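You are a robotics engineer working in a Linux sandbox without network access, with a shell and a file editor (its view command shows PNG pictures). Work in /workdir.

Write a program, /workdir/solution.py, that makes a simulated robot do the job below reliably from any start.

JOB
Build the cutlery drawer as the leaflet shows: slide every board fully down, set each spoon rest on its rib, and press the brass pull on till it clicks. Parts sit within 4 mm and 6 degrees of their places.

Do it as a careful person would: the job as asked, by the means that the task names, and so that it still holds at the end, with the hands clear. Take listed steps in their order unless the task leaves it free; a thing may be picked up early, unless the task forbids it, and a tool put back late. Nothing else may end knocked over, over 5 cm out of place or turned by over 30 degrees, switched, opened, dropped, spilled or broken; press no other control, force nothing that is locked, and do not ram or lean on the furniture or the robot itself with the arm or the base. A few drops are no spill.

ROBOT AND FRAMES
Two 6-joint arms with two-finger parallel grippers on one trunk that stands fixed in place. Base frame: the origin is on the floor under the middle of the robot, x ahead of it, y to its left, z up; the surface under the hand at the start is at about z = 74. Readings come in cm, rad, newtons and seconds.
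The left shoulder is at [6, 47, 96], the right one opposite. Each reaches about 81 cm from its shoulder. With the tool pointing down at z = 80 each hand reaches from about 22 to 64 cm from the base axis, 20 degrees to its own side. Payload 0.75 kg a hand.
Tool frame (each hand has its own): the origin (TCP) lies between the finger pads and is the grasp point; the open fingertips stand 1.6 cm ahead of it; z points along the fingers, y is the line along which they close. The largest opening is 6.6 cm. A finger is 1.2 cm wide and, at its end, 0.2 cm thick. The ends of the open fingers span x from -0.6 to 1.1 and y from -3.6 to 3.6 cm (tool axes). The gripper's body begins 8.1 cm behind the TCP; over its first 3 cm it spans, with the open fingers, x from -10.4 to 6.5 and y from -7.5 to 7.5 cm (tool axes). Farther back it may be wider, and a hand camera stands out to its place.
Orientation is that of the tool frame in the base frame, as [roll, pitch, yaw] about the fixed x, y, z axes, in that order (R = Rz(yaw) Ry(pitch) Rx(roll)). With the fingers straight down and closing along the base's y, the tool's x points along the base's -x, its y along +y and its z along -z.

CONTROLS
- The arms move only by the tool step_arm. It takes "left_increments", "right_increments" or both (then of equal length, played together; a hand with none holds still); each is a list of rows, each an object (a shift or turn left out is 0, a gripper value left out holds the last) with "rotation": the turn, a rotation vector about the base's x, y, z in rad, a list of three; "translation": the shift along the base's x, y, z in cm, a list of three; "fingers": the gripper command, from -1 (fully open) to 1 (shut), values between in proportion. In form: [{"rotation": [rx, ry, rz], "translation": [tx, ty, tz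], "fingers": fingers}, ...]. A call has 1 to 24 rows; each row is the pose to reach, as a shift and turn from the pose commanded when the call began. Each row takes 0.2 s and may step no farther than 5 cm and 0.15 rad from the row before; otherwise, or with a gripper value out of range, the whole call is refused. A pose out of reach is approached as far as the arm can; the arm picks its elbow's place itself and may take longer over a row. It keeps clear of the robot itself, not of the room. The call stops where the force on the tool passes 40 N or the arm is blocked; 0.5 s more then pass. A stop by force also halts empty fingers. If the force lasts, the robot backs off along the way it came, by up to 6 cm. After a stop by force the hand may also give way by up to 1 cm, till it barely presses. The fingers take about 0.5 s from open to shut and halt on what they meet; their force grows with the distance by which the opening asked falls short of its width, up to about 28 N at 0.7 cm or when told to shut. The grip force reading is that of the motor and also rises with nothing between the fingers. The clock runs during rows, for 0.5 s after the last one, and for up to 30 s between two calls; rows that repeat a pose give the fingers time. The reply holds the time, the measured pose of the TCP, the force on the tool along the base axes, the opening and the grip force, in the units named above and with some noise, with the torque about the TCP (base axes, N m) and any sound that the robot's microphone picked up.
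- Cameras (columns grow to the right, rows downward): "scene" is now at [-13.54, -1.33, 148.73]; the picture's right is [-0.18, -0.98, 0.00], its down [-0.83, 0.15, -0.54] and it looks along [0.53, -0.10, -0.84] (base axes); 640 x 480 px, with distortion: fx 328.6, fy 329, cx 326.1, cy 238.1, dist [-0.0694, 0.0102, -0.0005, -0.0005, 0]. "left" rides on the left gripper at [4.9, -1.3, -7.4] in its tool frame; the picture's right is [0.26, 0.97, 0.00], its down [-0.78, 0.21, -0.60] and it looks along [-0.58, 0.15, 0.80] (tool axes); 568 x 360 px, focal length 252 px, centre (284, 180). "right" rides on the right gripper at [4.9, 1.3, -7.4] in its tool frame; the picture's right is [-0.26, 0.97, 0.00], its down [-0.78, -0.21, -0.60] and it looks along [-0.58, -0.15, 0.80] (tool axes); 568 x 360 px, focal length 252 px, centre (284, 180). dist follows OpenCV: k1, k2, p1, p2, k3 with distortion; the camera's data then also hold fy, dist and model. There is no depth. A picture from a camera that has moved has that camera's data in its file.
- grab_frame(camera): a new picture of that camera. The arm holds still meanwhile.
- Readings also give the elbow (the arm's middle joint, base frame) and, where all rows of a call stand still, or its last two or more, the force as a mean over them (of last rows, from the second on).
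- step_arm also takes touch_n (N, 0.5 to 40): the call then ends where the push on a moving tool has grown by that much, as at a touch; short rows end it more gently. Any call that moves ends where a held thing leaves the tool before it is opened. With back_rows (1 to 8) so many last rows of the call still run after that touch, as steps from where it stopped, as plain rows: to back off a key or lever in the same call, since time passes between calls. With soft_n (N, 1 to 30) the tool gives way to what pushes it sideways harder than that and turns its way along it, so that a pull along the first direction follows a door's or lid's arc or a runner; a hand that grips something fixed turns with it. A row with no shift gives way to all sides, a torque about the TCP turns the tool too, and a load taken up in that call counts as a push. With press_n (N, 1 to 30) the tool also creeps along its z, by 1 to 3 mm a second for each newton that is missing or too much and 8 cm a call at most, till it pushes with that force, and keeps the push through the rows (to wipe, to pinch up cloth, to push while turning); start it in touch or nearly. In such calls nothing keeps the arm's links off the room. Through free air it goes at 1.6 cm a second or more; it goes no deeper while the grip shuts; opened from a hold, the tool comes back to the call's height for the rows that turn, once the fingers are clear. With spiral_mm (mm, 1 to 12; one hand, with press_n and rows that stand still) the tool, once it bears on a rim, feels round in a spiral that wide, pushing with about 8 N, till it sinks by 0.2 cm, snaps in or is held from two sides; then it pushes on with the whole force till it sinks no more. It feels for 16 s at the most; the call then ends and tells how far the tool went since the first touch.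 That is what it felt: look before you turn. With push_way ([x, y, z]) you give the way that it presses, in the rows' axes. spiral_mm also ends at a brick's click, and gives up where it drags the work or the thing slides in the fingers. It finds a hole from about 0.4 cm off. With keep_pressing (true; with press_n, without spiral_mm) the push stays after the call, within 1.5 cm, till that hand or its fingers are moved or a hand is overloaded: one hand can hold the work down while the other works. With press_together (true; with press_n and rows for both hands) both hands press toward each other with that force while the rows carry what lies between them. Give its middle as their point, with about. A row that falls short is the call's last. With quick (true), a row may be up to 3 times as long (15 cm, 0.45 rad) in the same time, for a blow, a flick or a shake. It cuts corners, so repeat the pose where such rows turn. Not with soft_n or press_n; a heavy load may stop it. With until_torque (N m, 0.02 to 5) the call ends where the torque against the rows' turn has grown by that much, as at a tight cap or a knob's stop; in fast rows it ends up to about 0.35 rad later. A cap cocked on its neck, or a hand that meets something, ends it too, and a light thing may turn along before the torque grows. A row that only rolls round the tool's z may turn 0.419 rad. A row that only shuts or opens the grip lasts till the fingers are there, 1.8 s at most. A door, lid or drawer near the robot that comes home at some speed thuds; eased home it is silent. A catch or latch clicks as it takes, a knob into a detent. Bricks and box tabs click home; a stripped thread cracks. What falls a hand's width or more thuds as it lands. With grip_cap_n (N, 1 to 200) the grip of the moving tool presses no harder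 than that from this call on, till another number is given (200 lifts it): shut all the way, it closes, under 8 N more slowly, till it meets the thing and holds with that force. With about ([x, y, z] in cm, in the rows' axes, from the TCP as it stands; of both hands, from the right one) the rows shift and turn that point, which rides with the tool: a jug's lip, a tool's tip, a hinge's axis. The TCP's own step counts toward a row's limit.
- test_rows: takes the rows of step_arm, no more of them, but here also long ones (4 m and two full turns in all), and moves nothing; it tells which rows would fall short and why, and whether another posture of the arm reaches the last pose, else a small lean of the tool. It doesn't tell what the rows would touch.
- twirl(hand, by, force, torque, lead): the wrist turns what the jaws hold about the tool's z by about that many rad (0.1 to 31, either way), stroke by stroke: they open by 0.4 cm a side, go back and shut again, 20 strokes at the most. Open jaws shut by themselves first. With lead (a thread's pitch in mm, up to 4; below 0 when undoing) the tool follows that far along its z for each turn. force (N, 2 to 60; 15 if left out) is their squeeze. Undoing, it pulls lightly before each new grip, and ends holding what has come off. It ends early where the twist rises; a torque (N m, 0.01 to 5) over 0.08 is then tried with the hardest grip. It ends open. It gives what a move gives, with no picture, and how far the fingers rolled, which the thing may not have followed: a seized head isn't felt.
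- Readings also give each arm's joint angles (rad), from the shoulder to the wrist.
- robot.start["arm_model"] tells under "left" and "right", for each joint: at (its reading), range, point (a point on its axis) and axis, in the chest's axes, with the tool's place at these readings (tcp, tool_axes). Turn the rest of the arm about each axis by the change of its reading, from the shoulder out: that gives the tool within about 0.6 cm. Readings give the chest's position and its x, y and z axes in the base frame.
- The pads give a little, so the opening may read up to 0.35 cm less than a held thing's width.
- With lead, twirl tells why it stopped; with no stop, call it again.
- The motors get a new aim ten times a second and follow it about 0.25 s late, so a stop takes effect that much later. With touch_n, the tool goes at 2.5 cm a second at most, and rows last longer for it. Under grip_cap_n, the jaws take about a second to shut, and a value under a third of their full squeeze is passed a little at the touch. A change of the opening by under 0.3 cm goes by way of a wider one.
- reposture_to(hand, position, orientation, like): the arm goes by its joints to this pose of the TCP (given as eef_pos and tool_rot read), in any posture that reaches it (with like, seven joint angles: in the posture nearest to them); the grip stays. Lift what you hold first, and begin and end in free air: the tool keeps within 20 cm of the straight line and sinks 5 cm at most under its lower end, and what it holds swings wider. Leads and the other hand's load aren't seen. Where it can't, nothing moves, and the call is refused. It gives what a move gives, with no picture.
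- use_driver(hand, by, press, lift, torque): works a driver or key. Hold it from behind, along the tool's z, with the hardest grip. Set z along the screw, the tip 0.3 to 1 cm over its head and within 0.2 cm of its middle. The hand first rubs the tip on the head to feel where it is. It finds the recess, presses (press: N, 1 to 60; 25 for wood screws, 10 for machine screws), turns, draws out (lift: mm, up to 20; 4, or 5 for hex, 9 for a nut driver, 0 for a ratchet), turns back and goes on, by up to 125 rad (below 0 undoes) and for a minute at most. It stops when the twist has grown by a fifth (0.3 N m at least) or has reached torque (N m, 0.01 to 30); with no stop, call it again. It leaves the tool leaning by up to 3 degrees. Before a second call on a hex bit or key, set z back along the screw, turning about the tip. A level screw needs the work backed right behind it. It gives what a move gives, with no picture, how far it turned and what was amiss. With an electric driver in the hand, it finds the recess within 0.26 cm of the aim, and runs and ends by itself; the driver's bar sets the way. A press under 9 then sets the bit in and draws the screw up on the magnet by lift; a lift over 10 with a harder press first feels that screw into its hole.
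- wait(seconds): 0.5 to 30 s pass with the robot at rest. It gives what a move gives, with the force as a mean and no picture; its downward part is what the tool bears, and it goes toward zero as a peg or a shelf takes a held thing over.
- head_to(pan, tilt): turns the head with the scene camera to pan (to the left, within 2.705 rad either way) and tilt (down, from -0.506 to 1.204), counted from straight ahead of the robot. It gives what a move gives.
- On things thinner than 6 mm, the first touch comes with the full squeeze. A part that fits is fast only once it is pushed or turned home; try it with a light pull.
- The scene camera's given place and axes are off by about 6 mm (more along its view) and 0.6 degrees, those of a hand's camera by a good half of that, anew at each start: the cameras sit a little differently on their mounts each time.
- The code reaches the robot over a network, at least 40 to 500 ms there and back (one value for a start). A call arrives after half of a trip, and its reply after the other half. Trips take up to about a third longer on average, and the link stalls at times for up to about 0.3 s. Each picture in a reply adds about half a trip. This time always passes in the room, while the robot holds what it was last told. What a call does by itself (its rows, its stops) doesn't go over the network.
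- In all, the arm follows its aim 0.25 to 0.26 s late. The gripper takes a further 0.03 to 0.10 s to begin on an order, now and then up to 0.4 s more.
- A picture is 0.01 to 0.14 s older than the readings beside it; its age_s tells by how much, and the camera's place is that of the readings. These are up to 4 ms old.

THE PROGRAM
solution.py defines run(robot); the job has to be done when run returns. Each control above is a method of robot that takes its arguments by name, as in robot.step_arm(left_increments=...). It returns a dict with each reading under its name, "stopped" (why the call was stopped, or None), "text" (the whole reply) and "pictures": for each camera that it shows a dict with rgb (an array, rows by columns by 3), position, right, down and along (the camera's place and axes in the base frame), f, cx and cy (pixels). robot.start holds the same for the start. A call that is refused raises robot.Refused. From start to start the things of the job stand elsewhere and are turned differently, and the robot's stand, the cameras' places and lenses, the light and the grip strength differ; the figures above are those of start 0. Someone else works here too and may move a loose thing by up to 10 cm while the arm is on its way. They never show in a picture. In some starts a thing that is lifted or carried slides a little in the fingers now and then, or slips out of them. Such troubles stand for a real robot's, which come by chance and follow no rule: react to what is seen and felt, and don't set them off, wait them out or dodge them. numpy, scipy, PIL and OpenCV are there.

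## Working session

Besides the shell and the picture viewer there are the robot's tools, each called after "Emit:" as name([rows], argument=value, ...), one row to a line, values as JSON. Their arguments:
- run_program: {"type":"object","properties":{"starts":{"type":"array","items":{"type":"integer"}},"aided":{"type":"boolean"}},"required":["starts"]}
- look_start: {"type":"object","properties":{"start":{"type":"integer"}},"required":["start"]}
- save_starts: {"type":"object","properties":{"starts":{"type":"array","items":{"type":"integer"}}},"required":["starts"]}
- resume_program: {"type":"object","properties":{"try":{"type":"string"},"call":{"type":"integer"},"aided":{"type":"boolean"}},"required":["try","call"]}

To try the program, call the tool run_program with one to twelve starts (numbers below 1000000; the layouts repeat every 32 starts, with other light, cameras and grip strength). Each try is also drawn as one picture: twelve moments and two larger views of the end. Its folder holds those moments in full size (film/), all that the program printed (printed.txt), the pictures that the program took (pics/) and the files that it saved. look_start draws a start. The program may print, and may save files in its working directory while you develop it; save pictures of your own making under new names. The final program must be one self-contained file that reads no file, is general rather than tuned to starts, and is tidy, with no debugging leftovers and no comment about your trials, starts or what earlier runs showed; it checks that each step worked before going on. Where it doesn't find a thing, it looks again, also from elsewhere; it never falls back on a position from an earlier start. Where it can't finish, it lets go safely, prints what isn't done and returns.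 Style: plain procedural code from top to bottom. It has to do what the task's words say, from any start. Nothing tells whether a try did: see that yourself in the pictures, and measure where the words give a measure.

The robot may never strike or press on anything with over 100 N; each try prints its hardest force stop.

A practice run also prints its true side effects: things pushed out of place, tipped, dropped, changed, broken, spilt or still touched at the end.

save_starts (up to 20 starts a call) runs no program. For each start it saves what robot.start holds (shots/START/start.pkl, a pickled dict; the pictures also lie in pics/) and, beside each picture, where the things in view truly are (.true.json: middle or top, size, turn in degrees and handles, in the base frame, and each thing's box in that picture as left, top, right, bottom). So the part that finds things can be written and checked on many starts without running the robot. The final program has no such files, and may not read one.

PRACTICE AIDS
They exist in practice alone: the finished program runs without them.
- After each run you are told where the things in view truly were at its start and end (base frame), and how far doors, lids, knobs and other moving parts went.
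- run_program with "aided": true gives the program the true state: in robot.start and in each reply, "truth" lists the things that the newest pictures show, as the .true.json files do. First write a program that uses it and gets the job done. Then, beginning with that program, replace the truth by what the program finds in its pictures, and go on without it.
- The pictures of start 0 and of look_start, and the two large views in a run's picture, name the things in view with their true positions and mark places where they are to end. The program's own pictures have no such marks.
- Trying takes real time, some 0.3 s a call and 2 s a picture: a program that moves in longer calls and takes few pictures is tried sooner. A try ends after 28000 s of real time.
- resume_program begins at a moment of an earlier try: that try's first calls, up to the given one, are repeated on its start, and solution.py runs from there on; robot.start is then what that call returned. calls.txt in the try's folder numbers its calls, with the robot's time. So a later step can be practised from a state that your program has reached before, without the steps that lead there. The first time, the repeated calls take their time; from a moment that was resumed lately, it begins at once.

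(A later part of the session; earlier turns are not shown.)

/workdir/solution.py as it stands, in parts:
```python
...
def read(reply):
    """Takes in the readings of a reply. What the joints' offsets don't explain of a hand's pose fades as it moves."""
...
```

```bash
cd /workdir; ls; ls src; cat mk.sh; wc -l src/*.py solution.py final_b.py
```

```text
__pycache__
an.py
cal.json
cal.pkl
cal.py
cal2.json
cal2.py
cal2_out.json
calf.py
core.py
d39.pkl
db.py
devsol.py
e1.py
ed.py
ex.py
exp.py
exp_board.py
exp_shift.py
final_b.py
fk.py
geo.py
kin.py
lk.py
mk.sh
mont.py
o1.txt
o2.txt
pics
plot.py
pm.py
rb.pkl
rb.py
rb2.py
runs
sh.sh
shots
sim.py
simrun
solution.py
src
src_ctx10
src_ctx11
src_ctx12a
src_ctx12b
src_ctx13a
src_ctx14a
src_ctx4
src_ctx5
src_ctx6
src_ctx7
src_ctx8
src_ctx9
src_ctx9b
start0
t1.py
t10.py
t11.py
t12.py
t13.py
t14.py
t2.py
t200.py
t3.py
t4.py
t5.py
t6.py
t7.py
t8.py
t9.py
tf.py
tf2.py
tf3.py
tf4.py
tf5.py
v
vis.py
a_geometry.py
b_shapes.py
c_estimate.py
d_vision.py
dev.py
e_track.py
e_yfind.py
f_motion.py
g_plan.py
h_skills.py
i_seat.py
j_survey.py
y_run.py
#!/bin/sh
cd /workdir; cat src/[a-y]_*.py > core.py
if [ "$1" = final ]; then cp core.py solution.py; else cat core.py src/dev.py exp.py $1 > solution.py; fi
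   175 src/a_geometry.py
   160 src/b_shapes.py
   143 src/c_estimate.py
   291 src/d_vision.py
   119 src/dev.py
   111 src/e_track.py
   193 src/e_yfind.py
   244 src/f_motion.py
   449 src/g_plan.py
   246 src/h_skills.py
   325 src/i_seat.py
   176 src/j_survey.py
   169 src/y_run.py
  2658 solution.py
  2658 final_b.py
  8117 total
```

```bash
cd /workdir; ./mk.sh final; cp solution.py final_c.py; cp final_b.py solution.py; diff final_b.py final_c.py
```

```text
772a773
> FAINT = 0.36                   # share of its edges that may be found where it is not
790a792,795
> def seated(kind):
>     return [thing for thing in W.things if thing.kind == kind and thing.seat is not None]
> 
> 
857,858c862,865
< def shell_is_seen():
<     return np.mean([thing.share for thing in in_shell() if thing.share is not None] or 0) >= FOUND
---
> def shell_is_seen(least=FOUND):
>     """Most edges still fit where the shell has been pushed on by a groove or a lane; its end boards or its walls then don't."""
>     shares, ends = [[thing.share for thing in some if thing.share is not None] for some in (in_shell(), seated('end board'))]
>     return np.mean(shares or 0) >= least and min(shares[0], max(ends, default=1)) > FAINT
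2011,2014d2017
< def seated(kind):
<     return [thing for thing in W.things if thing.kind == kind and thing.seat is not None]
< 
< 
2312,2313c2315,2316
< def bring(way):
<     """Carries the part over its seat, and has the other hand look at it from two sides."""
---
> def bring(way, stand):
>     """Carries the part over its seat, and has the other hand look from two sides whether the shell has kept its stand."""
2326c2329
<     W.shell.sure = shell_is_seen()
---
>     W.shell.sure = shell_is_seen() and np.linalg.norm(offset(stand, place(W.shell)) / spread(1.5, 3)) < 1
2331c2334,2335
<     return True
---
>     W.shell.sure = shell_is_seen() or not is_seen(part)
>     return W.shell.sure
2513a2518,2532
> PATIENCE = 1800                # seconds for which one part is tried
> 
> 
> def recount(kind, free):
>     """Counts a part for a free seat if it is plainly seen there and not in its own."""
>     for part, seat in itertools.product(seated(kind), free):
>         if part.share is not None and part.share < FOUND:
>             view, start, jump = take_view('scene'), snapshot(), SEATS[kind][seat] @ inv(SEATS[kind][part.seat])
>             part.T = jump @ part.T
>             if (fit(view, [part])[0][0] or 0) > max(FOUND, part.share + 0.3):
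>                 part.seat, part.home = seat, jump @ part.home
>                 return
>             restore(start)
> 
> 
2518a2538,2540
>     W.shell.sure &= W.shell in W.things and shell_is_seen(FAINT)
>     if W.shell.sure and W.setbacks and open_jobs():
>         recount(*open_jobs()[0][:2])
2550a2573
>     stand = place(W.shell)
2553c2576
<             if bring(way) and put_in(way):
---
>             if bring(way, stand) and put_in(way):
2559a2583
>             stand = place(W.shell)
2608c2632
<              and (thing.kind in ('spoon rest', 'pull', 'front') or thing.parent is not None and thing.parent is W.shell)]
---
>              and (thing.kind not in BOARDS or thing.fallen or thing.parent is W.shell)]
2620c2644
<     slides = 0
---
>     slides, begun = 0, W.reply['time_s']
2623c2647
<         if not open_jobs() or W.setbacks > 7:
---
>         if not open_jobs() or W.setbacks > 7 or W.reply['time_s'] > begun + PATIENCE:
2642c2666
<             slides, W.setbacks = 0, 0
---
>             slides, W.setbacks, begun = 0, 0, W.reply['time_s']
```

```bash
cd /workdir; cat src/i_seat.py src/y_run.py
```

```text
# ------------------------------------------------------------------ leading a part to its seat

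GUIDES = {'long divider': 'end board', 'cross divider': 'long divider', 'spoon rest': 'long divider'}


def seat_pose(way):
    """Where the part has to end; the parts that hold it may lie a little off their own seats."""
    kind, goal = way.part.kind, way.goal.copy()
    if kind == 'pull':
        return place(seated('front')[0]) @ inv(SEATS['front'][0]) @ goal
    if kind in GUIDES:
        guides, marks = seated(GUIDES[kind]), [(-9, 0, 3), (9, 0, 3)]
        points = np.vstack([carry(guide.T, marks) for guide in guides])
        meant = np.vstack([carry(SEATS[guide.kind][guide.seat], marks) for guide in guides])
        slope, aside = np.polyfit(meant[:, 0], (points - meant)[:, 1], 1)
        goal[1, 3] += (aside + slope * goal[0, 3]) * min((10.6 - abs(goal[1, 3])) / 5.1, 1)
        goal = goal @ pose(rot_z(slope * (kind == 'long divider')))
    return place(W.shell) @ goal


def standoff(way):
    """How far along and across the part comes down beside its seat, so as to pass the tabs or a wall."""
    if way.part.kind == 'spoon rest' and abs(way.goal[1, 3]) > LONG_Y[2]:
        return -0.45 * np.sign(way.goal[1, 3] * way.goal[1, 0]), 0
    return 0, -0.7 * (way.part.kind == 'front')


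def misfit(way):
    """Shift and turn of the part from its seat; the shift along it is taken a little above its lower edge."""
    miss = offset(seat_pose(way), place(way.part))
    return miss + [1.2 * miss[4], 0, 0, 0, 0, 0]


def end_heights(way):
    half = way.part.shape.high[0]
    return carry(inv(seat_pose(way)) @ place(way.part), [(-half, 0, 0), (half, 0, 0)])[:, 2]


def gauge(way, touched=0.0, own=False):
    """Looks at the held part. If it has touched, it may have turned in the fingers and pushed the others."""
    allow_motion(way.part, touched)
    for thing in in_shell():
        allow_motion(thing, touched * (0.1 if thing is W.shell else 0.3))
    for camera in (way.hand, OTHER[way.hand])[1 - own:]:
        look(camera, [way.part] + in_shell())


def joint_moves(way, moves):
    """Turns of the joints for moves (along, across, up, turn) of the part. Sideways only the wrist moves: the rest sticks."""
    hand, T, q = way.hand, place(way.part), true_joints(way.hand)
    J = np.kron(np.eye(2), rot_z(-yaw_of(T))) @ joint_twists(hand, q, carry(T, (0, 0, 1.2)))
    joints, moves = np.zeros((4, 6)), np.array(moves)
    joints[[0, 1, 3], 3:] = np.linalg.inv(J[[0, 1, 5], 3:]).T
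    drop = min(moves[:, 2].min(), -0.3)
    joints[2] = (joints_to(hand, way.part, shift(z=drop) @ T) - q) / drop
    return moves @ joints


def trim(way, moves):
    drive(way.hand, true_joints(way.hand) + joint_moves(way, moves), free=False)


def ramp(move, count):
    return np.outer(np.arange(1, count + 1) / count, move)


def wave(count, period):
    return np.sin(2 * np.pi * np.arange(1, count + 1) / period)


def lower(way, height, stride=0.4, free=False, aside=(0, 0)):
    """Takes the part squarely to this height over its seat."""
    glide(way.hand, way.part, seat_pose(way) @ shift(*aside, height), stride, free=free)


def hover(way, height, aside):
    """Brings the part, from above, squarely to this height over its seat."""
    for _ in range(3):
        miss = misfit(way) - [*aside, height, 0, 0, 0]
        if (np.abs(miss) < spread((0.35, 0.35, 0.45), (1.5, min(8 / way.part.shape.high[0], 1.5), 3))).all():
            break
        if miss[2] < 0.6:
            lower(way, height + 0.9, 0.4, True, aside)
        lower(way, height, 0.25, True, aside)
        gauge(way)


def sink(way, level, swings, aside=(0, 0)):
    """Lowers the part slowly past a level at which it may catch, swinging it by so much along, across and at its ends."""
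    top, (along, across, ends), count = min(level + 0.3, misfit(way)[2]), swings, 36
    start = np.r_[aside, top, 0] - misfit(way)[[0, 1, 2, 5]]
    rows = start + np.c_[along * wave(count, 18), across * wave(count, 12), np.linspace(0, level - 0.45 - top, count),
                         ends / way.part.shape.high[0] * wave(count, 12)]
    trim(way, np.vstack([ramp(start, int(abs(start[2]) / 0.2) + 2), rows, rows[-1] + ramp([0, 0, -0.45, 0], 4)]))
    gauge(way, 1)
    return end_heights(way).max() < level - 0.45


def centre(way, tolerance):
    """Sets a part midway between the ends of its play."""
    for _ in range(3):
        miss = misfit(way)[0]
        if abs(miss) < tolerance:
            break
        trim(way, ramp([-miss, 0, 0, 0], 2))
        gauge(way, 0.2)


def view_afresh(way):
    """Looks at the held part from another side, and from yet others till it is seen."""
    for touched in (0, 1, 2):
        watch(OTHER[way.hand], way.part, anew=True)
        gauge(way, touched, own=True)
        if is_seen(way.part):
            break


def withdraw(way, height):
    """Takes the part up to this height over its seat for another try."""
    glide(way.hand, way.part, shift(z=height - end_heights(way).min()) @ place(way.part), 0.4)
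    gauge(way, 0.7)


# ------------------------------------------------------------------ putting each kind of part in

def enter(way, level, aside):
    """Lowers both ends of a board past the mouths of their grooves."""
    half = way.part.shape.high[0]
    sink(way, level, (0, 0, 0.25), aside)
    for _ in range(3):
        heights, miss = end_heights(way) - level, misfit(way)
        side = np.sign(heights[0] - heights[1])
        astray = miss[1] + side * half * miss[5]
        if heights.max() < -0.5 or heights.min() > -0.35 or heights.min() < -0.2 * half or abs(astray) > 0.3:
            break
        swing = 0.15 / half * wave(24, 12) - miss[5] / 2
        pushed = ramp([0.15 * side - miss[0], -astray / 2, 0, 0], 6)[np.arange(24).clip(0, 5)]
        trim(way, pushed + np.c_[np.linspace(0, 0.1 * side, 24), -side * half * swing, np.linspace(0, -0.4, 24), swing])
        gauge(way, 1)
    return end_heights(way).max() < level - 0.5


def slide_down(way, height):
    """Takes a board that has entered its grooves down to this height. Tells whether it has come there."""
    lower(way, min(end_heights(way).min() - 0.3, ENTRY[way.part.kind] - 2), 0.25)
    gauge(way, 0.7)
    for limit in (1.1, 2.5, 3.5):
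        if end_heights(way).max() > ENTRY[way.part.kind] - limit:
            return False
        lower(way, height)
        gauge(way, 0.5, own=True)
        if end_heights(way).max() < height + 0.6:
            return abs(misfit(way)[1]) < 0.35
    return False


def put_board(way, aside):
    if not enter(way, ENTRY[way.part.kind], aside) or not slide_down(way, 0.55):
        return False
    centre(way, 0.045 if way.part.kind == 'long divider' else 0.07)
    trim(way, ramp([0, 0, -misfit(way)[2], 0], 4))
    return True


def put_cross(way, aside):
    """Into the grooves of the walls, then into the slots of the long dividers, then with its own slots over these."""
    if not enter(way, ENTRY[way.part.kind], aside):
        return False
    for level in (4.8, 2.4):
        for _ in range(2):
            if end_heights(way).min() > level + 0.9:
                lower(way, level + 0.5, 0.3)
            if end_heights(way).max() < level - 0.45 or sink(way, level, (0.2, 0.1, 0.05)):
                break
        else:
            return False
    lower(way, -0.2, 0.3)
    gauge(way, 0.5)
    return end_heights(way).max() < 0.5


def put_rest(way, aside):
    """In between the long dividers, then over its rib."""
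    if not sink(way, ENTRY['spoon rest'], (0.15, 0, 0), aside):
        return False
    lower(way, 1.4, 0.3)
    watch(OTHER[way.hand], way.part)
    gauge(way, 0.5, own=True)
    for attempt in range(4):
        if misfit(way)[2] > 2.5:
            break
        sink(way, 0.6, (0, 0.12, 0), aside * attempt)
        if misfit(way)[2] < 0.25:
            return True
        withdraw(way, 1.6)
    return False


def put_front(way, aside):
    """With its back against the tabs, then down till they are in its channels."""
    lower(way, ENTRY['front'] + 0.8, 0.25, aside=aside + [0, 0.05])
    gauge(way, 0.3)
    for push in (0.15, 0.25, 0.35):
        entered = sink(way, ENTRY['front'], (0.15, 0, 0.15), aside + [0, push])
        if entered or end_heights(way).min() < ENTRY['front'] - 1.3:
            break
    if not entered or abs(misfit(way)[1]) + abs(misfit(way)[5]) * 11 > 0.42:
        return False
    lower(way, 0, 0.25)
    gauge(way, 0.5, own=True)
    return end_heights(way).max() < 1.8 and abs(misfit(way)[1]) + abs(misfit(way)[5]) * 11 < 0.55


def put_pull(way, aside):
    """Its legs over the front's edge, then pressed on and rubbed to and fro till it clicks into its recess."""
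    clicks = W.clicks
    sink(way, ENTRY['pull'], (0, 0.1, 0), aside)
    for force in (5, 7, 9, 11):
        if W.clicks > clicks or misfit(way)[2] > ENTRY['pull'] - 0.15 or abs(misfit(way)[1]) > 0.3:
            break
        centre(way, 0.06)
        sways = [joint_moves(way, np.outer(wave(count, count), [width, 0, 0, 0])) for width, count in ((0.35, 14), (0.7, 20))]
        if W.clicks == clicks:
            press(way.hand, place(way.part)[:3, 3], misfit(way)[2], force, sways)
            gauge(way, 1, own=True)
    return W.clicks > clicks


PUT = {'end board': put_board, 'long divider': put_board, 'cross divider': put_cross, 'spoon rest': put_rest,
       'front': put_front, 'pull': put_pull}


def grip_will_do(way):
    """Whether the hand can take the part all the way to its seat, as it now lies in the fingers."""
    tool = seat_pose(way) @ inv(way.part.T)
    spheres = moved(tool, hand_spheres(way.hand, W.opening[way.hand]))
    return ease_at(way.hand, tool[None], ENTRY[way.part.kind] + 1)[0] > -0.7 and room(spheres[None], obstacles())[0] > -0.25


def put_in(way):
    level = ENTRY[way.part.kind]
    for attempt in range(6):
        if not holds(way.hand) or not is_seen(way.part) or not grip_will_do(way):
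            break
        hover(way, level + 1, standoff(way))
        if PUT[way.part.kind](way, W.random.normal(size=2) * 0.04 * min(attempt, 3)):
            return True
        withdraw(way, level + 1.8)
        if attempt % 2 or not is_seen(way.part):
            view_afresh(way)
    return False


def leave(way):
    """Lets go of the part where it is in the shell, and takes the hand away."""
    hand, part = way.hand, way.part
    part.seat, part.home = way.seat, inv(place(W.shell)) @ seat_pose(way)
    attach(part, W.shell)
    let_go(hand, GRIP_SPOTS[part.kind][3] + 1.1)
    lift(hand, max(8.7 - place_in(W.hand[hand], W.shell)[2, 3], 0) + 4)
    set_fingers(hand, 6.6)


def sits(way):
    """Checks from two sides that the part is all the way down; it may have dropped to its seat, or stayed where it was.

    Its shadow makes a dark spoon rest look higher than it is, so that one is compared with how it would look if it sat."""
    part, half = way.part, way.part.shape.high[0]
    for attempt in range(3):
        watch(OTHER[way.hand], part, attempt > 0)
        views, start, results = [take_view(hand) for hand in (way.hand, OTHER[way.hand])], snapshot(), []
        for T, firm in ((part.home, part.kind == 'spoon rest'), (part.T, False)):
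            restore(start)
            height, tilt = (0.06, 1) if firm else (0.3, min(12 / half, 4))
            put(part, W.shell, T, spread((0.12, 0.1, height), (1.5, tilt, min(5 / half, 2))))
            shares = []
            for view in views:
                match(view, in_shell())
                shares += [part.share] * (part.share is not None)
            results.append((np.mean(shares or 0), 0.08 * firm, snapshot()))
        part.share, _, state = max(results, key=lambda result: result[0] + result[1])
        restore(state)
        if is_seen(part):
            return end_heights(way).max() < 0.3 and (np.abs(misfit(way)) < spread(0.4, 6)).all()
    return False


def make_sure(way):
    """Presses on a part that has stayed too high. If it still doesn't sit, it counts as loose again."""
    part = way.part
    for force in (6, 14, None):
        if sits(way):
            return True
        heights = end_heights(way)
        if force is None or not is_seen(part) or heights.max() < 0.2 or np.abs(misfit(way)[:2]).max() > 0.5:
            break
        spot = np.clip((heights[1] - heights[0]) / heights.max(), -0.75, 0.75) * part.shape.high[0]
        poke(part, (spot, 0, part.shape.high[2]), heights.max(), force)
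    part.seat, part.sure = None, is_seen(part)
    return False


def bring(way, stand):
    """Carries the part over its seat, and has the other hand look from two sides whether the shell has kept its stand."""
    hand, part, level = way.hand, way.part, ENTRY[way.part.kind]
    T = seat_pose(way) @ shift(*standoff(way), level + 1) @ inv(part.T)
    if not grip_will_do(way) or not travel(hand, above(hand, T, max(3.5, 9.5 - level - way.goal[2, 3]))):
        return False
    allow_motion(part, 1.2)
    for attempt in range(3):
        if not holds(hand):
            return False
        watch(OTHER[hand], part, attempt > 0)
        gauge(way, 0.7 * attempt, own=attempt > 0)
        if (part.share or 0) > FOUND + 0.08:
            break
    W.shell.sure = shell_is_seen() and np.linalg.norm(offset(stand, place(W.shell)) / spread(1.5, 3)) < 1
    if not is_seen(part) or not W.shell.sure:
        return False
    lower(way, level + 1.1, 0.4, True, standoff(way))
    view_afresh(way)
    W.shell.sure = shell_is_seen() or not is_seen(part)
    return W.shell.sure




# ------------------------------------------------------------------ the job

PATIENCE = 1800                # seconds for which one part is tried


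def recount(kind, free):
    """Counts a part for a free seat if it is plainly seen there and not in its own."""
    for part, seat in itertools.product(seated(kind), free):
        if part.share is not None and part.share < FOUND:
            view, start, jump = take_view('scene'), snapshot(), SEATS[kind][seat] @ inv(SEATS[kind][part.seat])
            part.T = jump @ part.T
            if (fit(view, [part])[0][0] or 0) > max(FOUND, part.share + 0.3):
                part.seat, part.home = seat, jump @ part.home
                return
            restore(start)


def take_stock():
    """Looks over the table with the hands out of the way, and searches for what isn't where it was taken to be."""
    for hand in HANDS:
        park(hand)
    look('scene')
    W.shell.sure &= W.shell in W.things and shell_is_seen(FAINT)
    if W.shell.sure and W.setbacks and open_jobs():
        recount(*open_jobs()[0][:2])
    for hand in HANDS:
        if W.mismatches[hand] > 3 and W.shell in W.things and shell_is_seen():
            calibrate_arm(hand)
    due = ['shell'] + [kind for kind, _, _ in open_jobs()[:1]]
    for thing in movables():
        thing.sure &= thing.seat is not None or thing.share is None or thing.share > 0.3
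        thing.sure &= thing.kind != 'pull' or 'pull' not in due or thing.lead >= CERTAIN
    lost = [thing for thing in W.missing if thing.kind in due or thing.kind in SEATS and thing.guess is not None]
    for thing in [thing for thing in movables() if not thing.sure] + lost:
        find_again(thing)


def empty(hand):
    """After a failure: what the hand still holds is set down, and what it has lost will be searched for."""
    part = W.held[hand]
    for righting in (True, False):
        aside = part and W.held[hand] and holds(hand) and place_aside(part, [(hand, inv(part.T), SQUARE, 4)], righting)
        if aside:
            set_down(aside)
    if W.held[hand] and holds(hand):
        points, others = np.pad(carry(place(part), part.shape.outline), ((0, 0), (0, 1))), obstacles()
        drop = next(z for z in np.arange(0, 99, 0.2) if room(moved(shift(z=-z), points), others) < 0.1)
        glide(hand, part, shift(z=-drop) @ place(part), 0.5, free=False)
    if W.held[hand]:
        attach(part, None)
        part.sure, part.fallen = False, True
        lose(part)
        let_go(hand, 6.6)
        lift(hand, 5)


def fit_part(way):
    stand = place(W.shell)
    if hand_over(way) if way.handed else pick(way):
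        for _ in range(3):
            if bring(way, stand) and put_in(way):
                leave(way)
                return make_sure(way)
            if not holds(way.hand) or not W.shell.sure and not find_again(W.shell):
                break
            if np.linalg.norm(offset(inv(way.part.T), way.grip) / spread(0.8, 8)) > 1 and not regrip(way):
                break
            stand = place(W.shell)
    for hand in HANDS:
        empty(hand)
    return False


def set_aside(way):
    way.part.moves += 1
    if way.part.kind == 'front' and abs(way.grip[0, 1]) > 0.5:
        done = drag_end(way) and set_down(way, [-0.1])
    else:
        done = pick(way) and set_down(way)
    empty(way.hand)
    return done


def clear_the_way(score):
    """Sets a part aside that keeps the shell from a much better place than one of this score. Tells whether there was one."""
    loose = [thing for thing in movables() if thing.kind not in BOARDS and thing not in in_shell() and thing.moves < 2]
    path, freer = better_shell_path(loose)
    if path is None or freer < score + 4:
        return False
    swept = [(W.shell.shape, T) for T in path[1:]]
    gaps = [room(np.pad(carry(place(thing), thing.shape.outline), ((0, 0), (0, 1))), swept, 0) for thing in loose]
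    ways = (way_aside(loose[k]) for k in np.argsort(gaps) if gaps[k] < 1.5)
    way = next(filter(None, ways), None)
    if way:
        W.setbacks += not set_aside(way)
    return way is not None


def prospect(way, due):
    """How well the work could go on with a thing set aside in this way; it is something if a due part gets free."""
    start = snapshot()
    put(way.part, None, way.target, np.zeros(6))
    score = better_shell_path()[1]
    if not np.isfinite(score):
        score = 5 * any(way_aside(part) for part in due if part is not way.part)
    restore(start)
    return score


def make_room():
    """Sets aside what helps the most: the part that is due if it lies badly, or something in the way."""
    parts = open_jobs()[0][2]
    if parts[0].kind == 'pull' and 0.8 < place(parts[0])[2, 2] < 0.97 and W.setbacks % 4 < 2:
        poke(parts[0], (0, 0.3, 1.6), 0.4, 2)
        return inspect(parts[0]) and place(parts[0])[2, 2] > 0.97
    loose = [thing for thing in movables() if thing.seat is None and thing is not W.shell and (thing in parts or thing.moves < 2)
             and (thing.kind not in BOARDS or thing.fallen or thing.parent is W.shell)]
    ways = [way for way in map(way_aside, loose) if way]
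    for way in ways:
        away = min(np.linalg.norm(place_in(way.part, part)[:3, 3]) for part in parts)
        way.value = prospect(way, parts) - 2 * way.part.moves - 3 * (way.part.kind == 'front') - 0.03 * away
        way.value += 15 * (way.part in parts and place(way.part)[2, 2] < 0.8)
    way = max(ways, key=lambda way: way.value, default=None)
    return way is not None and set_aside(way)


def build():
    """Goes through the leaflet. Before each part it slides the shell or clears the way where that is needed."""
    slides, begun = 0, W.reply['time_s']
    for _ in range(70):
        take_stock()
        if not open_jobs() or W.setbacks > 7 or W.reply['time_s'] > begun + PATIENCE:
            return
        if W.shell not in W.things or not open_jobs()[0][2]:
            W.setbacks += 4
            continue
        way = best_way()
        value = way.value if way else 0
        if way and way.part.kind == 'front':
            value = min(value, max([later.values.max() for later in ways_to_seat(open_jobs()[1])], default=0))
        path, score = better_shell_path() if value < 5.8 and slides < (3 if value < 4.5 else 1) else (None, -np.inf)
        if path is not None and len(path) > 2:
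            slides += 1
            W.setbacks += not slide_shell(path)
        elif value < 4.5 and slides < 3 and clear_the_way(score):
            slides = 0
        elif way is None:
            slides = 0
            W.setbacks += 2 - make_room()
        elif fit_part(way):
            slides, W.setbacks, begun = 0, 0, W.reply['time_s']
        else:
            W.setbacks += 1


def run(robot):
    begin(robot)
    try:
        if survey():
            build()
    except (robot.Refused, ValueError, IndexError) as fault:
        print('Cannot go on:', fault)
    for hand in HANDS:
        empty(hand)
        park(hand)
    undone = [f'{len(seats)} x {kind}' for kind, seats, _ in open_jobs()]
    print('Not done: ' + ', '.join(undone) if undone else 'The drawer is built.')
```

```bash
cd /workdir; cat src/h_skills.py; cat src/e_track.py
```

```text
# ------------------------------------------------------------------ taking hold

def lift(hand, height, opening=None):
    """Raises the hand straight up as far as the arm allows, and from the shoulder beyond that."""
    top = place(W.arm[hand])[2, 3] + height
    for _ in range(3):
        T = place(W.arm[hand])
        rise = top - T[2, 3]
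        if rise < 1.2:
            break
        straight = max([z for z in np.linspace(0, rise, 8) if joints_for(hand, shift(z=z) @ T)[1] > -0.3], default=0)
        path = line(hand, W.arm[hand], shift(z=straight) @ T, 1.0)
        drive(hand, path + [raised(path[-1], z / 50) for z in np.arange(1, rise - straight + 0.5)], opening)


def let_go(hand, opening):
    set_fingers(hand, opening)
    W.held[hand] = None
    fade(W.hand[hand], np.eye(4), 0.5, SLACK)


def back_out(hand, distance):
    """Takes the open fingers off a thing."""
    T = place(W.arm[hand])
    if abs(T[2, 1]) > 0.2:
        glide(hand, W.arm[hand], backed(T, distance))
    else:
        lift(hand, distance)


def grasp(hand, thing, grip, skew=SQUARE):
    """Brings the fingers round the thing, by sight, and shuts them. Tells whether they hold it."""
    (W.width[hand], opening), expected = jaws(thing.kind, grip, skew), place(thing)
    T = expected @ grip @ skew
    over = ((carry(expected, thing.shape.outline) - T[:3, 3]) @ approach(T)).max() + 2.4
    if not travel(hand, above(hand, shift(z=-over) @ backed(T, over), over + 3), opening):
        W.failed[hand].append(T)
        return False
    if abs(W.opening[hand] - opening) > 0.3:
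        set_fingers(hand, opening)
    for distance in (over, 0):
        look(hand)
        seen = any(map(is_seen, in_shell())) or not distance if thing is W.shell else is_seen(thing)
        if not seen or np.linalg.norm(offset(expected, place(thing)) * [1, 1, 1, 8, 8, 8]) > 3:
            thing.sure = seen
            lift(hand, 3)
            return False
        T = backed(place(thing) @ grip @ skew, distance)
        glide(hand, W.hand[hand], T)
        settle(hand, W.hand[hand], T, spread((0.25, 0.15, 0.25), (1.5, 2, 1.2)), 2)
    set_fingers(hand, 0)
    if holds(hand) or skew[1, 1] < 0.99 and W.opening[hand] > W.width[hand]:
        return True
    W.failed[hand].append(T)
    let_go(hand, opening)
    back_out(hand, over + 2)
    thing.sure = False
    return False


def holds(hand):
    return abs(W.opening[hand] + 0.12 - W.width[hand]) < 0.3


def take_up(way):
    """Lifts the part that the fingers have shut on. Tells whether it has come along."""
    hand, part = way.hand, way.part
    rise = 8.5 - carry(part.T, part.shape.outline)[:, 2].min() if part.parent is W.shell else 5
    part.guess, W.held[hand] = place(part), part
    attach(part, W.hand[hand])
    part.T = way.skew @ part.T
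    lift(hand, rise)
    loosen(part, spread((0.12, 0.4, 0.12), (4, 2, 3)), way.grip)
    closing = np.abs(way.grip[:3, 1]) > 0.5
    constrain(part, W.hand[hand], inv(way.grip), spread(np.where(closing, 0.1, 3), np.where(closing, 30, 0.8)))
    look(hand)
    return holds(hand)


def pick(way):
    return grasp(way.hand, way.part, way.grip, way.skew) and take_up(way)


def hand_over(way):
    """The other hand picks the board up and holds it out. Tells whether the hand that is to put it in has it."""
    part, giving = way.part, None
    for k in np.argsort(-way.values[0])[:min(24, (way.values > 0).sum())]:
        if not giving:
            way.grip, giving = way.grips[k], meeting(part, way.hand, way.grips[k])
    if not giving or not pick(giving):
        return False
    giver = giving.hand
    if not travel(giver, joints_for(giver, giving.target @ inv(part.T))[0]):
        return False
    allow_motion(part, 1.2)
    look(giver)
    if not any(holds(giver) and grasp(way.hand, part, way.grip) for _ in range(3)):
        return False
    attach(part, W.hand[way.hand])
    let_go(giver, jaws(part.kind, giving.grip)[1])
    W.held[way.hand] = part
    back_out(giver, 5)
    park(giver)
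    return take_up(way)


def drag_end(way):
    """Takes a lying front by a channel, raises that end and drags it along. That grip would not bear all its weight."""
    hand, part = way.hand, way.part
    if not grasp(hand, part, way.grip):
        return False
    part.guess, W.held[hand] = place(part), part
    attach(part, W.hand[hand])
    dragged = all(glide(hand, part, T, 0.8, free=False) and holds(hand) for T in way.path)
    loosen(part, spread(0.2, (4, 4, 4)), way.grip @ shift(z=1.35))
    return dragged


def stand(way, opening, heights=(1.2, -0.1)):
    """Stands the held part on the table by way of these heights, and opens the fingers so far."""
    hand, part = way.hand, way.part
    if heights[0] > 1 and not travel(hand, above(hand, way.target @ inv(part.T), 5)) or not holds(hand):
        return False
    for height in heights:
        allow_motion(part, 0.7)
        look(hand)
        glide(hand, part, shift(z=height) @ way.target, 0.4, free=height > 0)
    attach(part, None)
    let_go(hand, opening)
    put(part, None, shift(*(place(part) - way.target)[:2, 3]) @ way.target, spread((0.4, 0.4, 0.05), (0.5, 0.5, 4)), upright=True)
    return True


def set_down(way, heights=(1.2, -0.1)):
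    """Lets the part go at its target. If it is to lie, it sinks onto the table with the finger under it, which slides out."""
    hand, part, lying = way.hand, way.part, way.target[2, 2] < 0.5
    if not stand(way, jaws(part.kind, way.grip, way.skew)[1], heights):
        return False
    glide(hand, W.hand[hand], place(W.hand[hand]) @ shift(z=-3.5 if lying else -1.5), 0.5)
    lift(hand, 5)
    look(hand)
    part.sure = is_seen(part) and not lying
    part.fallen = not part.sure
    return True


def regrip(way):
    """Takes a part anew that has shifted in the fingers; meanwhile it stands on the table between them."""
    hand, part = way.hand, way.part
    aside = place_aside(part, [(hand, inv(part.T), SQUARE, 4)])
    if aside and stand(aside, W.width[hand] + 0.6):
        glide(hand, W.hand[hand], place(part) @ way.grip, 0.4)
        set_fingers(hand, 0)
        take_up(way)
    return holds(hand)


def press(hand, point, depth, force, sways=()):
    """Pushes straight down on a point, with these sways of the joints till something clicks, and eases off again.

    Each joint is commanded on by as much as it gives."""
    q, T, clicks = true_joints(hand), place(W.hand[hand]), W.clicks
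    give = -force * joint_twists(hand, q, point)[2] / STIFFNESS
    pressed = joints_to(hand, W.hand[hand], shift(z=-depth) @ T) + give
    drive(hand, np.linspace(q, pressed, 9)[1:], free=False)
    for sway in sways:
        if W.clicks == clicks:
            drive(hand, pressed + sway, free=False)
    eased = true_joints(hand)
    drive(hand, np.linspace(eased + give, eased, 5)[1:], free=False)


def poke(thing, spot, depth, force):
    """Presses down on a spot of a thing with the shut fingertips."""
    choices = list(itertools.product(range(4), range(-36, 37, 12)))
    turns = np.array([pose(rot_z(yaw_of(place(thing)) + k * QUARTER) @ rot_y(np.radians(180 + lean))) @ shift(-0.19, 0, -1.62)
                      for k, lean in choices])
    costs = np.array([(lean / 27) ** 2 + 0.5 * (k % 2 == 0) for k, lean in choices])
    tools = shift(*carry(place(thing), spot)) @ turns
    quality = np.array([grip_quality(hand, shift(z=0.5) @ tools, 0, obstacles(but=[thing])) for hand in HANDS])
    side, k = np.unravel_index(np.where(quality > 0, np.sqrt(np.clip(quality, 0, 4)) - costs, -9).argmax(), quality.shape)
    hand = HANDS[side]
    if quality[side, k] <= 0 or not travel(hand, above(hand, tools[k], 5)):
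        return
    look(hand)
    set_fingers(hand, 0.15)
    for height in (1.5, 0.4):
        T = shift(*carry(place(thing), spot) + height * UP) @ turns[k]
        glide(hand, W.hand[hand], T, 0.6)
        settle(hand, W.hand[hand], T, spread((0.2, 0.2, 0.3), 3), 2)
        look(hand)
    press(hand, carry(place(thing), spot), depth + 0.4, force)
    glide(hand, W.hand[hand], shift(z=1.5) @ T, 0.25)
    lift(hand, 5)
    set_fingers(hand, 6.6)


# ------------------------------------------------------------------ sliding the shell

def drag(hand, path):
    """Leads the gripped shell along the path by sight. Returns the step of the path that it has come to."""
    shell, at, stalled, lead = W.shell, 0, 0, np.zeros(2)
    grip = place_in(W.hand[hand], shell)
    while stalled < 7:
        before, tool = place(shell), place(W.hand[hand])
        T = path[min(at + 2, len(path) - 1)] @ grip
        T[:3, :3] = rot_z(np.clip(wrap(yaw_of(tool @ inv(grip)) - yaw_of(before)), -0.5, 0.5)) @ T[:3, :3]
        T[:2, 3] += lead + np.clip(tool - before @ grip, -1, 1)[:2, 3]
        if joints_for(hand, T)[1] < -0.2 or not glide(hand, W.hand[hand], T, 0.8, free=False):
            break
        lead = np.clip(0.7 * (T - place(W.hand[hand]))[:2, 3], -2.5, 2.5)
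        carried = place(W.hand[hand]) @ inv(tool) @ before
        shell.T = flat(*carried[:2, 3], yaw_of(carried), before[2, 3])
        loosen(shell, spread((0.6, 0.6, 0.02), (0.1, 0.1, 3.5)), upright=True)
        loosen(W.hand[hand], 2 * SLACK)
        look('scene', in_shell())
        look(hand, in_shell())
        misses = [np.linalg.norm(offset(place(shell), T) * [1, 1, 0, 0, 0, 14]) for T in path[at:at + 4]]
        at, stalled = at + np.argmin(misses), 0 if np.argmin(misses) else stalled + 1
        if at == len(path) - 1 or W.opening[hand] < 0.6:
            break
    glide(hand, W.hand[hand], pose((place(shell) @ grip)[:3, :3], place(W.hand[hand])[:3, 3]), free=False)
    return at


def slide_shell(path):
    """Slides the shell along the path, with a new grip where need be. Tells whether it has come to the end."""
    for _ in range(5):
        hold = hold_on_shell(path)
        if hold is None:
            return False
        hand, grip, last = hold
        park(OTHER[hand])
        if not grasp(hand, W.shell, grip):
            return False
        path = path[drag(hand, path[:last + 1]):]
        let_go(hand, GRIP_SPOTS['shell'][4])
        lift(hand, 5)
        allow_motion(W.shell, 0.5)
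        look(hand, in_shell())
        path[0] = place(W.shell)
        if len(path) < 3:
            return True
    return False


# ------------------------------------------------------------------ following the things

FOUND, CLEAR = 0.52, 0.68      # share of its edges from which a thing counts as seen, and as seen well
FAINT = 0.36                   # share of its edges that may be found where it is not
FIXED = ('left rack', 'right rack', 'leaflet')
RESTING = spread((1, 1, 0.02), (0.1, 0.1, 5))


def new_thing(kind):
    thing = add_frame(None, np.eye(4), np.full(6, 1e-4), kind)
    vars(thing).update(seat=None, home=None, share=None, lead=0, guess=None, sure=True, fallen=False, moves=0)
    return thing


def movables():
    return [thing for thing in W.things if thing.kind not in FIXED]


def in_shell():
    return [W.shell] + [thing for thing in W.things if thing.parent is W.shell]


def seated(kind):
    return [thing for thing in W.things if thing.kind == kind and thing.seat is not None]


def allow_motion(thing, amount):
    """Allows for a motion of the thing: by an amount of 1 as from a touch, by 3 as from a push or a slide."""
    play = min(amount, 1)
    if thing in W.held.values():
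        sigma = spread((0.07 * amount ** 2, 0.01 * play, 0.12 * amount ** 2), (0.25 * play, 3 * amount, 0.12 * play))
        loosen(thing, sigma, inv(thing.T) @ shift(z=1.35))
        loosen(thing.parent, play * spread(0.015, 0.1), shift(z=-15))
    elif thing.seat is not None:
        half = thing.shape.high[0]
        fade(thing, thing.home, np.sqrt(1 - play ** 2), spread((0.13, 0.05, 0.02), (0.5, 1 / half, 3 / half)))
    elif thing.parent is not None and thing.parent.kind in RACK_SLOTS:
        loosen(thing, amount * spread((0.4, 0.03, 0.02), (0.4, 0.1, 0.15)))
    elif thing.kind not in FIXED:
        loosen(thing, amount * RESTING / 2, upright=True)


def match(view, wanted):
    """Fits the things to a picture, with more freedom where they or the camera have moved. Tells whether it fitted."""
    start, best, weak = snapshot(), None, []
    for freedom, shaken in ((0, False), (1, False), (0, True), (3, False), (3, True)):
        if best and (freedom and not weak or shaken and (best.mean > CLEAR or view.name not in HANDS)):
            continue
        restore(start)
        for thing in weak:
            allow_motion(thing, freedom)
        if shaken:
            at = W.arm[view.name].at
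            W.cov[at, at] += np.diag(JOINT_OFFSETS / 6) ** 2
            loosen(W.hand[view.name], 3 * SLACK)
        shares, mean = fit(view, wanted)
        score = sum(share or 0 for share in shares) + mean - 0.05 * np.sqrt(freedom) * (1 + len(weak)) - 0.15 * shaken
        if best is None or score > best.score:
            best = SimpleNamespace(score=score, shares=shares, mean=mean, state=snapshot())
        poor = [thing for thing, share in zip(wanted, best.shares) if thing.seat is None and thing is not W.held.get(view.name)
                and share is not None and share < (FOUND + 0.08 if freedom else CLEAR)]
        weak += [thing for thing in poor if thing not in weak]
        if not poor and best.mean > CLEAR:
            break
    restore(best.state)
    for thing, share in zip(wanted, best.shares):
        thing.share = share
    if any(thing.share is not None and thing.share < FOUND - 0.1 * (thing not in weak) for thing in wanted):
        restore(start)
        seen = [thing for thing in wanted if is_seen(thing)]
        best.mean = fit(view, seen)[1] if seen else 0
    if best.mean >= FOUND + 0.08:
        W.mismatches[view.name] = 0
        return True
    restore(start)
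    W.mismatches[view.name] += 1
    for thing in wanted:
        thing.share = thing.share and min(thing.share, FOUND - 0.01)
    return False


def look(camera, wanted=None):
    wanted = wanted or movables()
    for thing in wanted:
        allow_motion(thing, 0.05)
    return match(take_view(camera), wanted)


def is_seen(thing):
    return (thing.share or 0) >= FOUND


def shell_is_seen(least=FOUND):
    """Most edges still fit where the shell has been pushed on by a groove or a lane; its end boards or its walls then don't."""
    shares, ends = [[thing.share for thing in some if thing.share is not None] for some in (in_shell(), seated('end board'))]
    return np.mean(shares or 0) >= least and min(shares[0], max(ends, default=1)) > FAINT


def fit_afresh(view, wanted, enough):
    """The best of several fits, for a camera whose pose is hardly known. Tells whether it has been taken."""
    start, results = snapshot(), []
    for _ in range(8):
        restore(start)
        results.append((fit(view, wanted)[1], snapshot()))
        if results[-1][0] > enough + 0.12:
            break
    share, state = max(results, key=lambda result: result[0])
    restore(state if share > enough else start)
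    return share > enough
```

```bash
cd /workdir; python - <<'E'
import re
s=open('src/i_seat.py').read()
print(repr(s[-60:])); print(repr(open('src/y_run.py').read()[:40]))
E
./mk.sh final
python - <<'E'
import re
s=open('/workdir/solution.py').read()
t=re.sub(r'\n{4,}','\n\n\n',s)
print(len(s)-len(t))
open('/workdir/solution.py','w').write(t)
print(max(map(len,t.splitlines())), len(t.splitlines()))
E
python -c "import solution; print(solution.run)"; grep -n "print(\|open(\|truth\|import " solution.py; python -m pyflakes solution.py 2>&1 | head; cp solution.py final_c.py; head -30 solution.py
```

```text
'll_is_seen() or not is_seen(part)\n    return W.shell.sure\n\n\n'
'\n\n# ------------------------------------'
2
130 2680
<function run at 0x7f1fc17025c0>
8:import itertools
9:from types import SimpleNamespace
11:import cv2
12:import numpy as np
13:from scipy import ndimage, sparse
14:from scipy.sparse.csgraph import dijkstra
15:from scipy.spatial.distance import cdist
2675:        print('Cannot go on:', fault)
2680:    print('Not done: ' + ', '.join(undone) if undone else 'The drawer is built.')
python3.13: No module named pyflakes
"""Builds the cutlery drawer with two soft arms.

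One Kalman filter holds the errors of the arms and cameras and the pose of every part; it is fed by
fitting the parts' edges in the pictures. The shell is slid to where a hand reaches it well. One hand
brings a part over its place while the other watches, and the last millimetre is found by feel.
Lengths are in cm, angles in rad unless a name or a comment says degrees.
"""
import itertools
from types import SimpleNamespace

import cv2
import numpy as np
from scipy import ndimage, sparse
from scipy.sparse.csgraph import dijkstra
from scipy.spatial.distance import cdist

W = SimpleNamespace()          # all that is known about the robot and the things
HANDS = ('left', 'right')
OTHER = {'left': 'right', 'right': 'left'}
TABLE_Z = 74.0
UP, QUARTER = np.array([0.0, 0.0, 1.0]), np.pi / 2


# ------------------------------------------------------------------ rigid motions

def rot(vector):
    return cv2.Rodrigues(np.array(vector, float))[0]


def rotvec(R):
```

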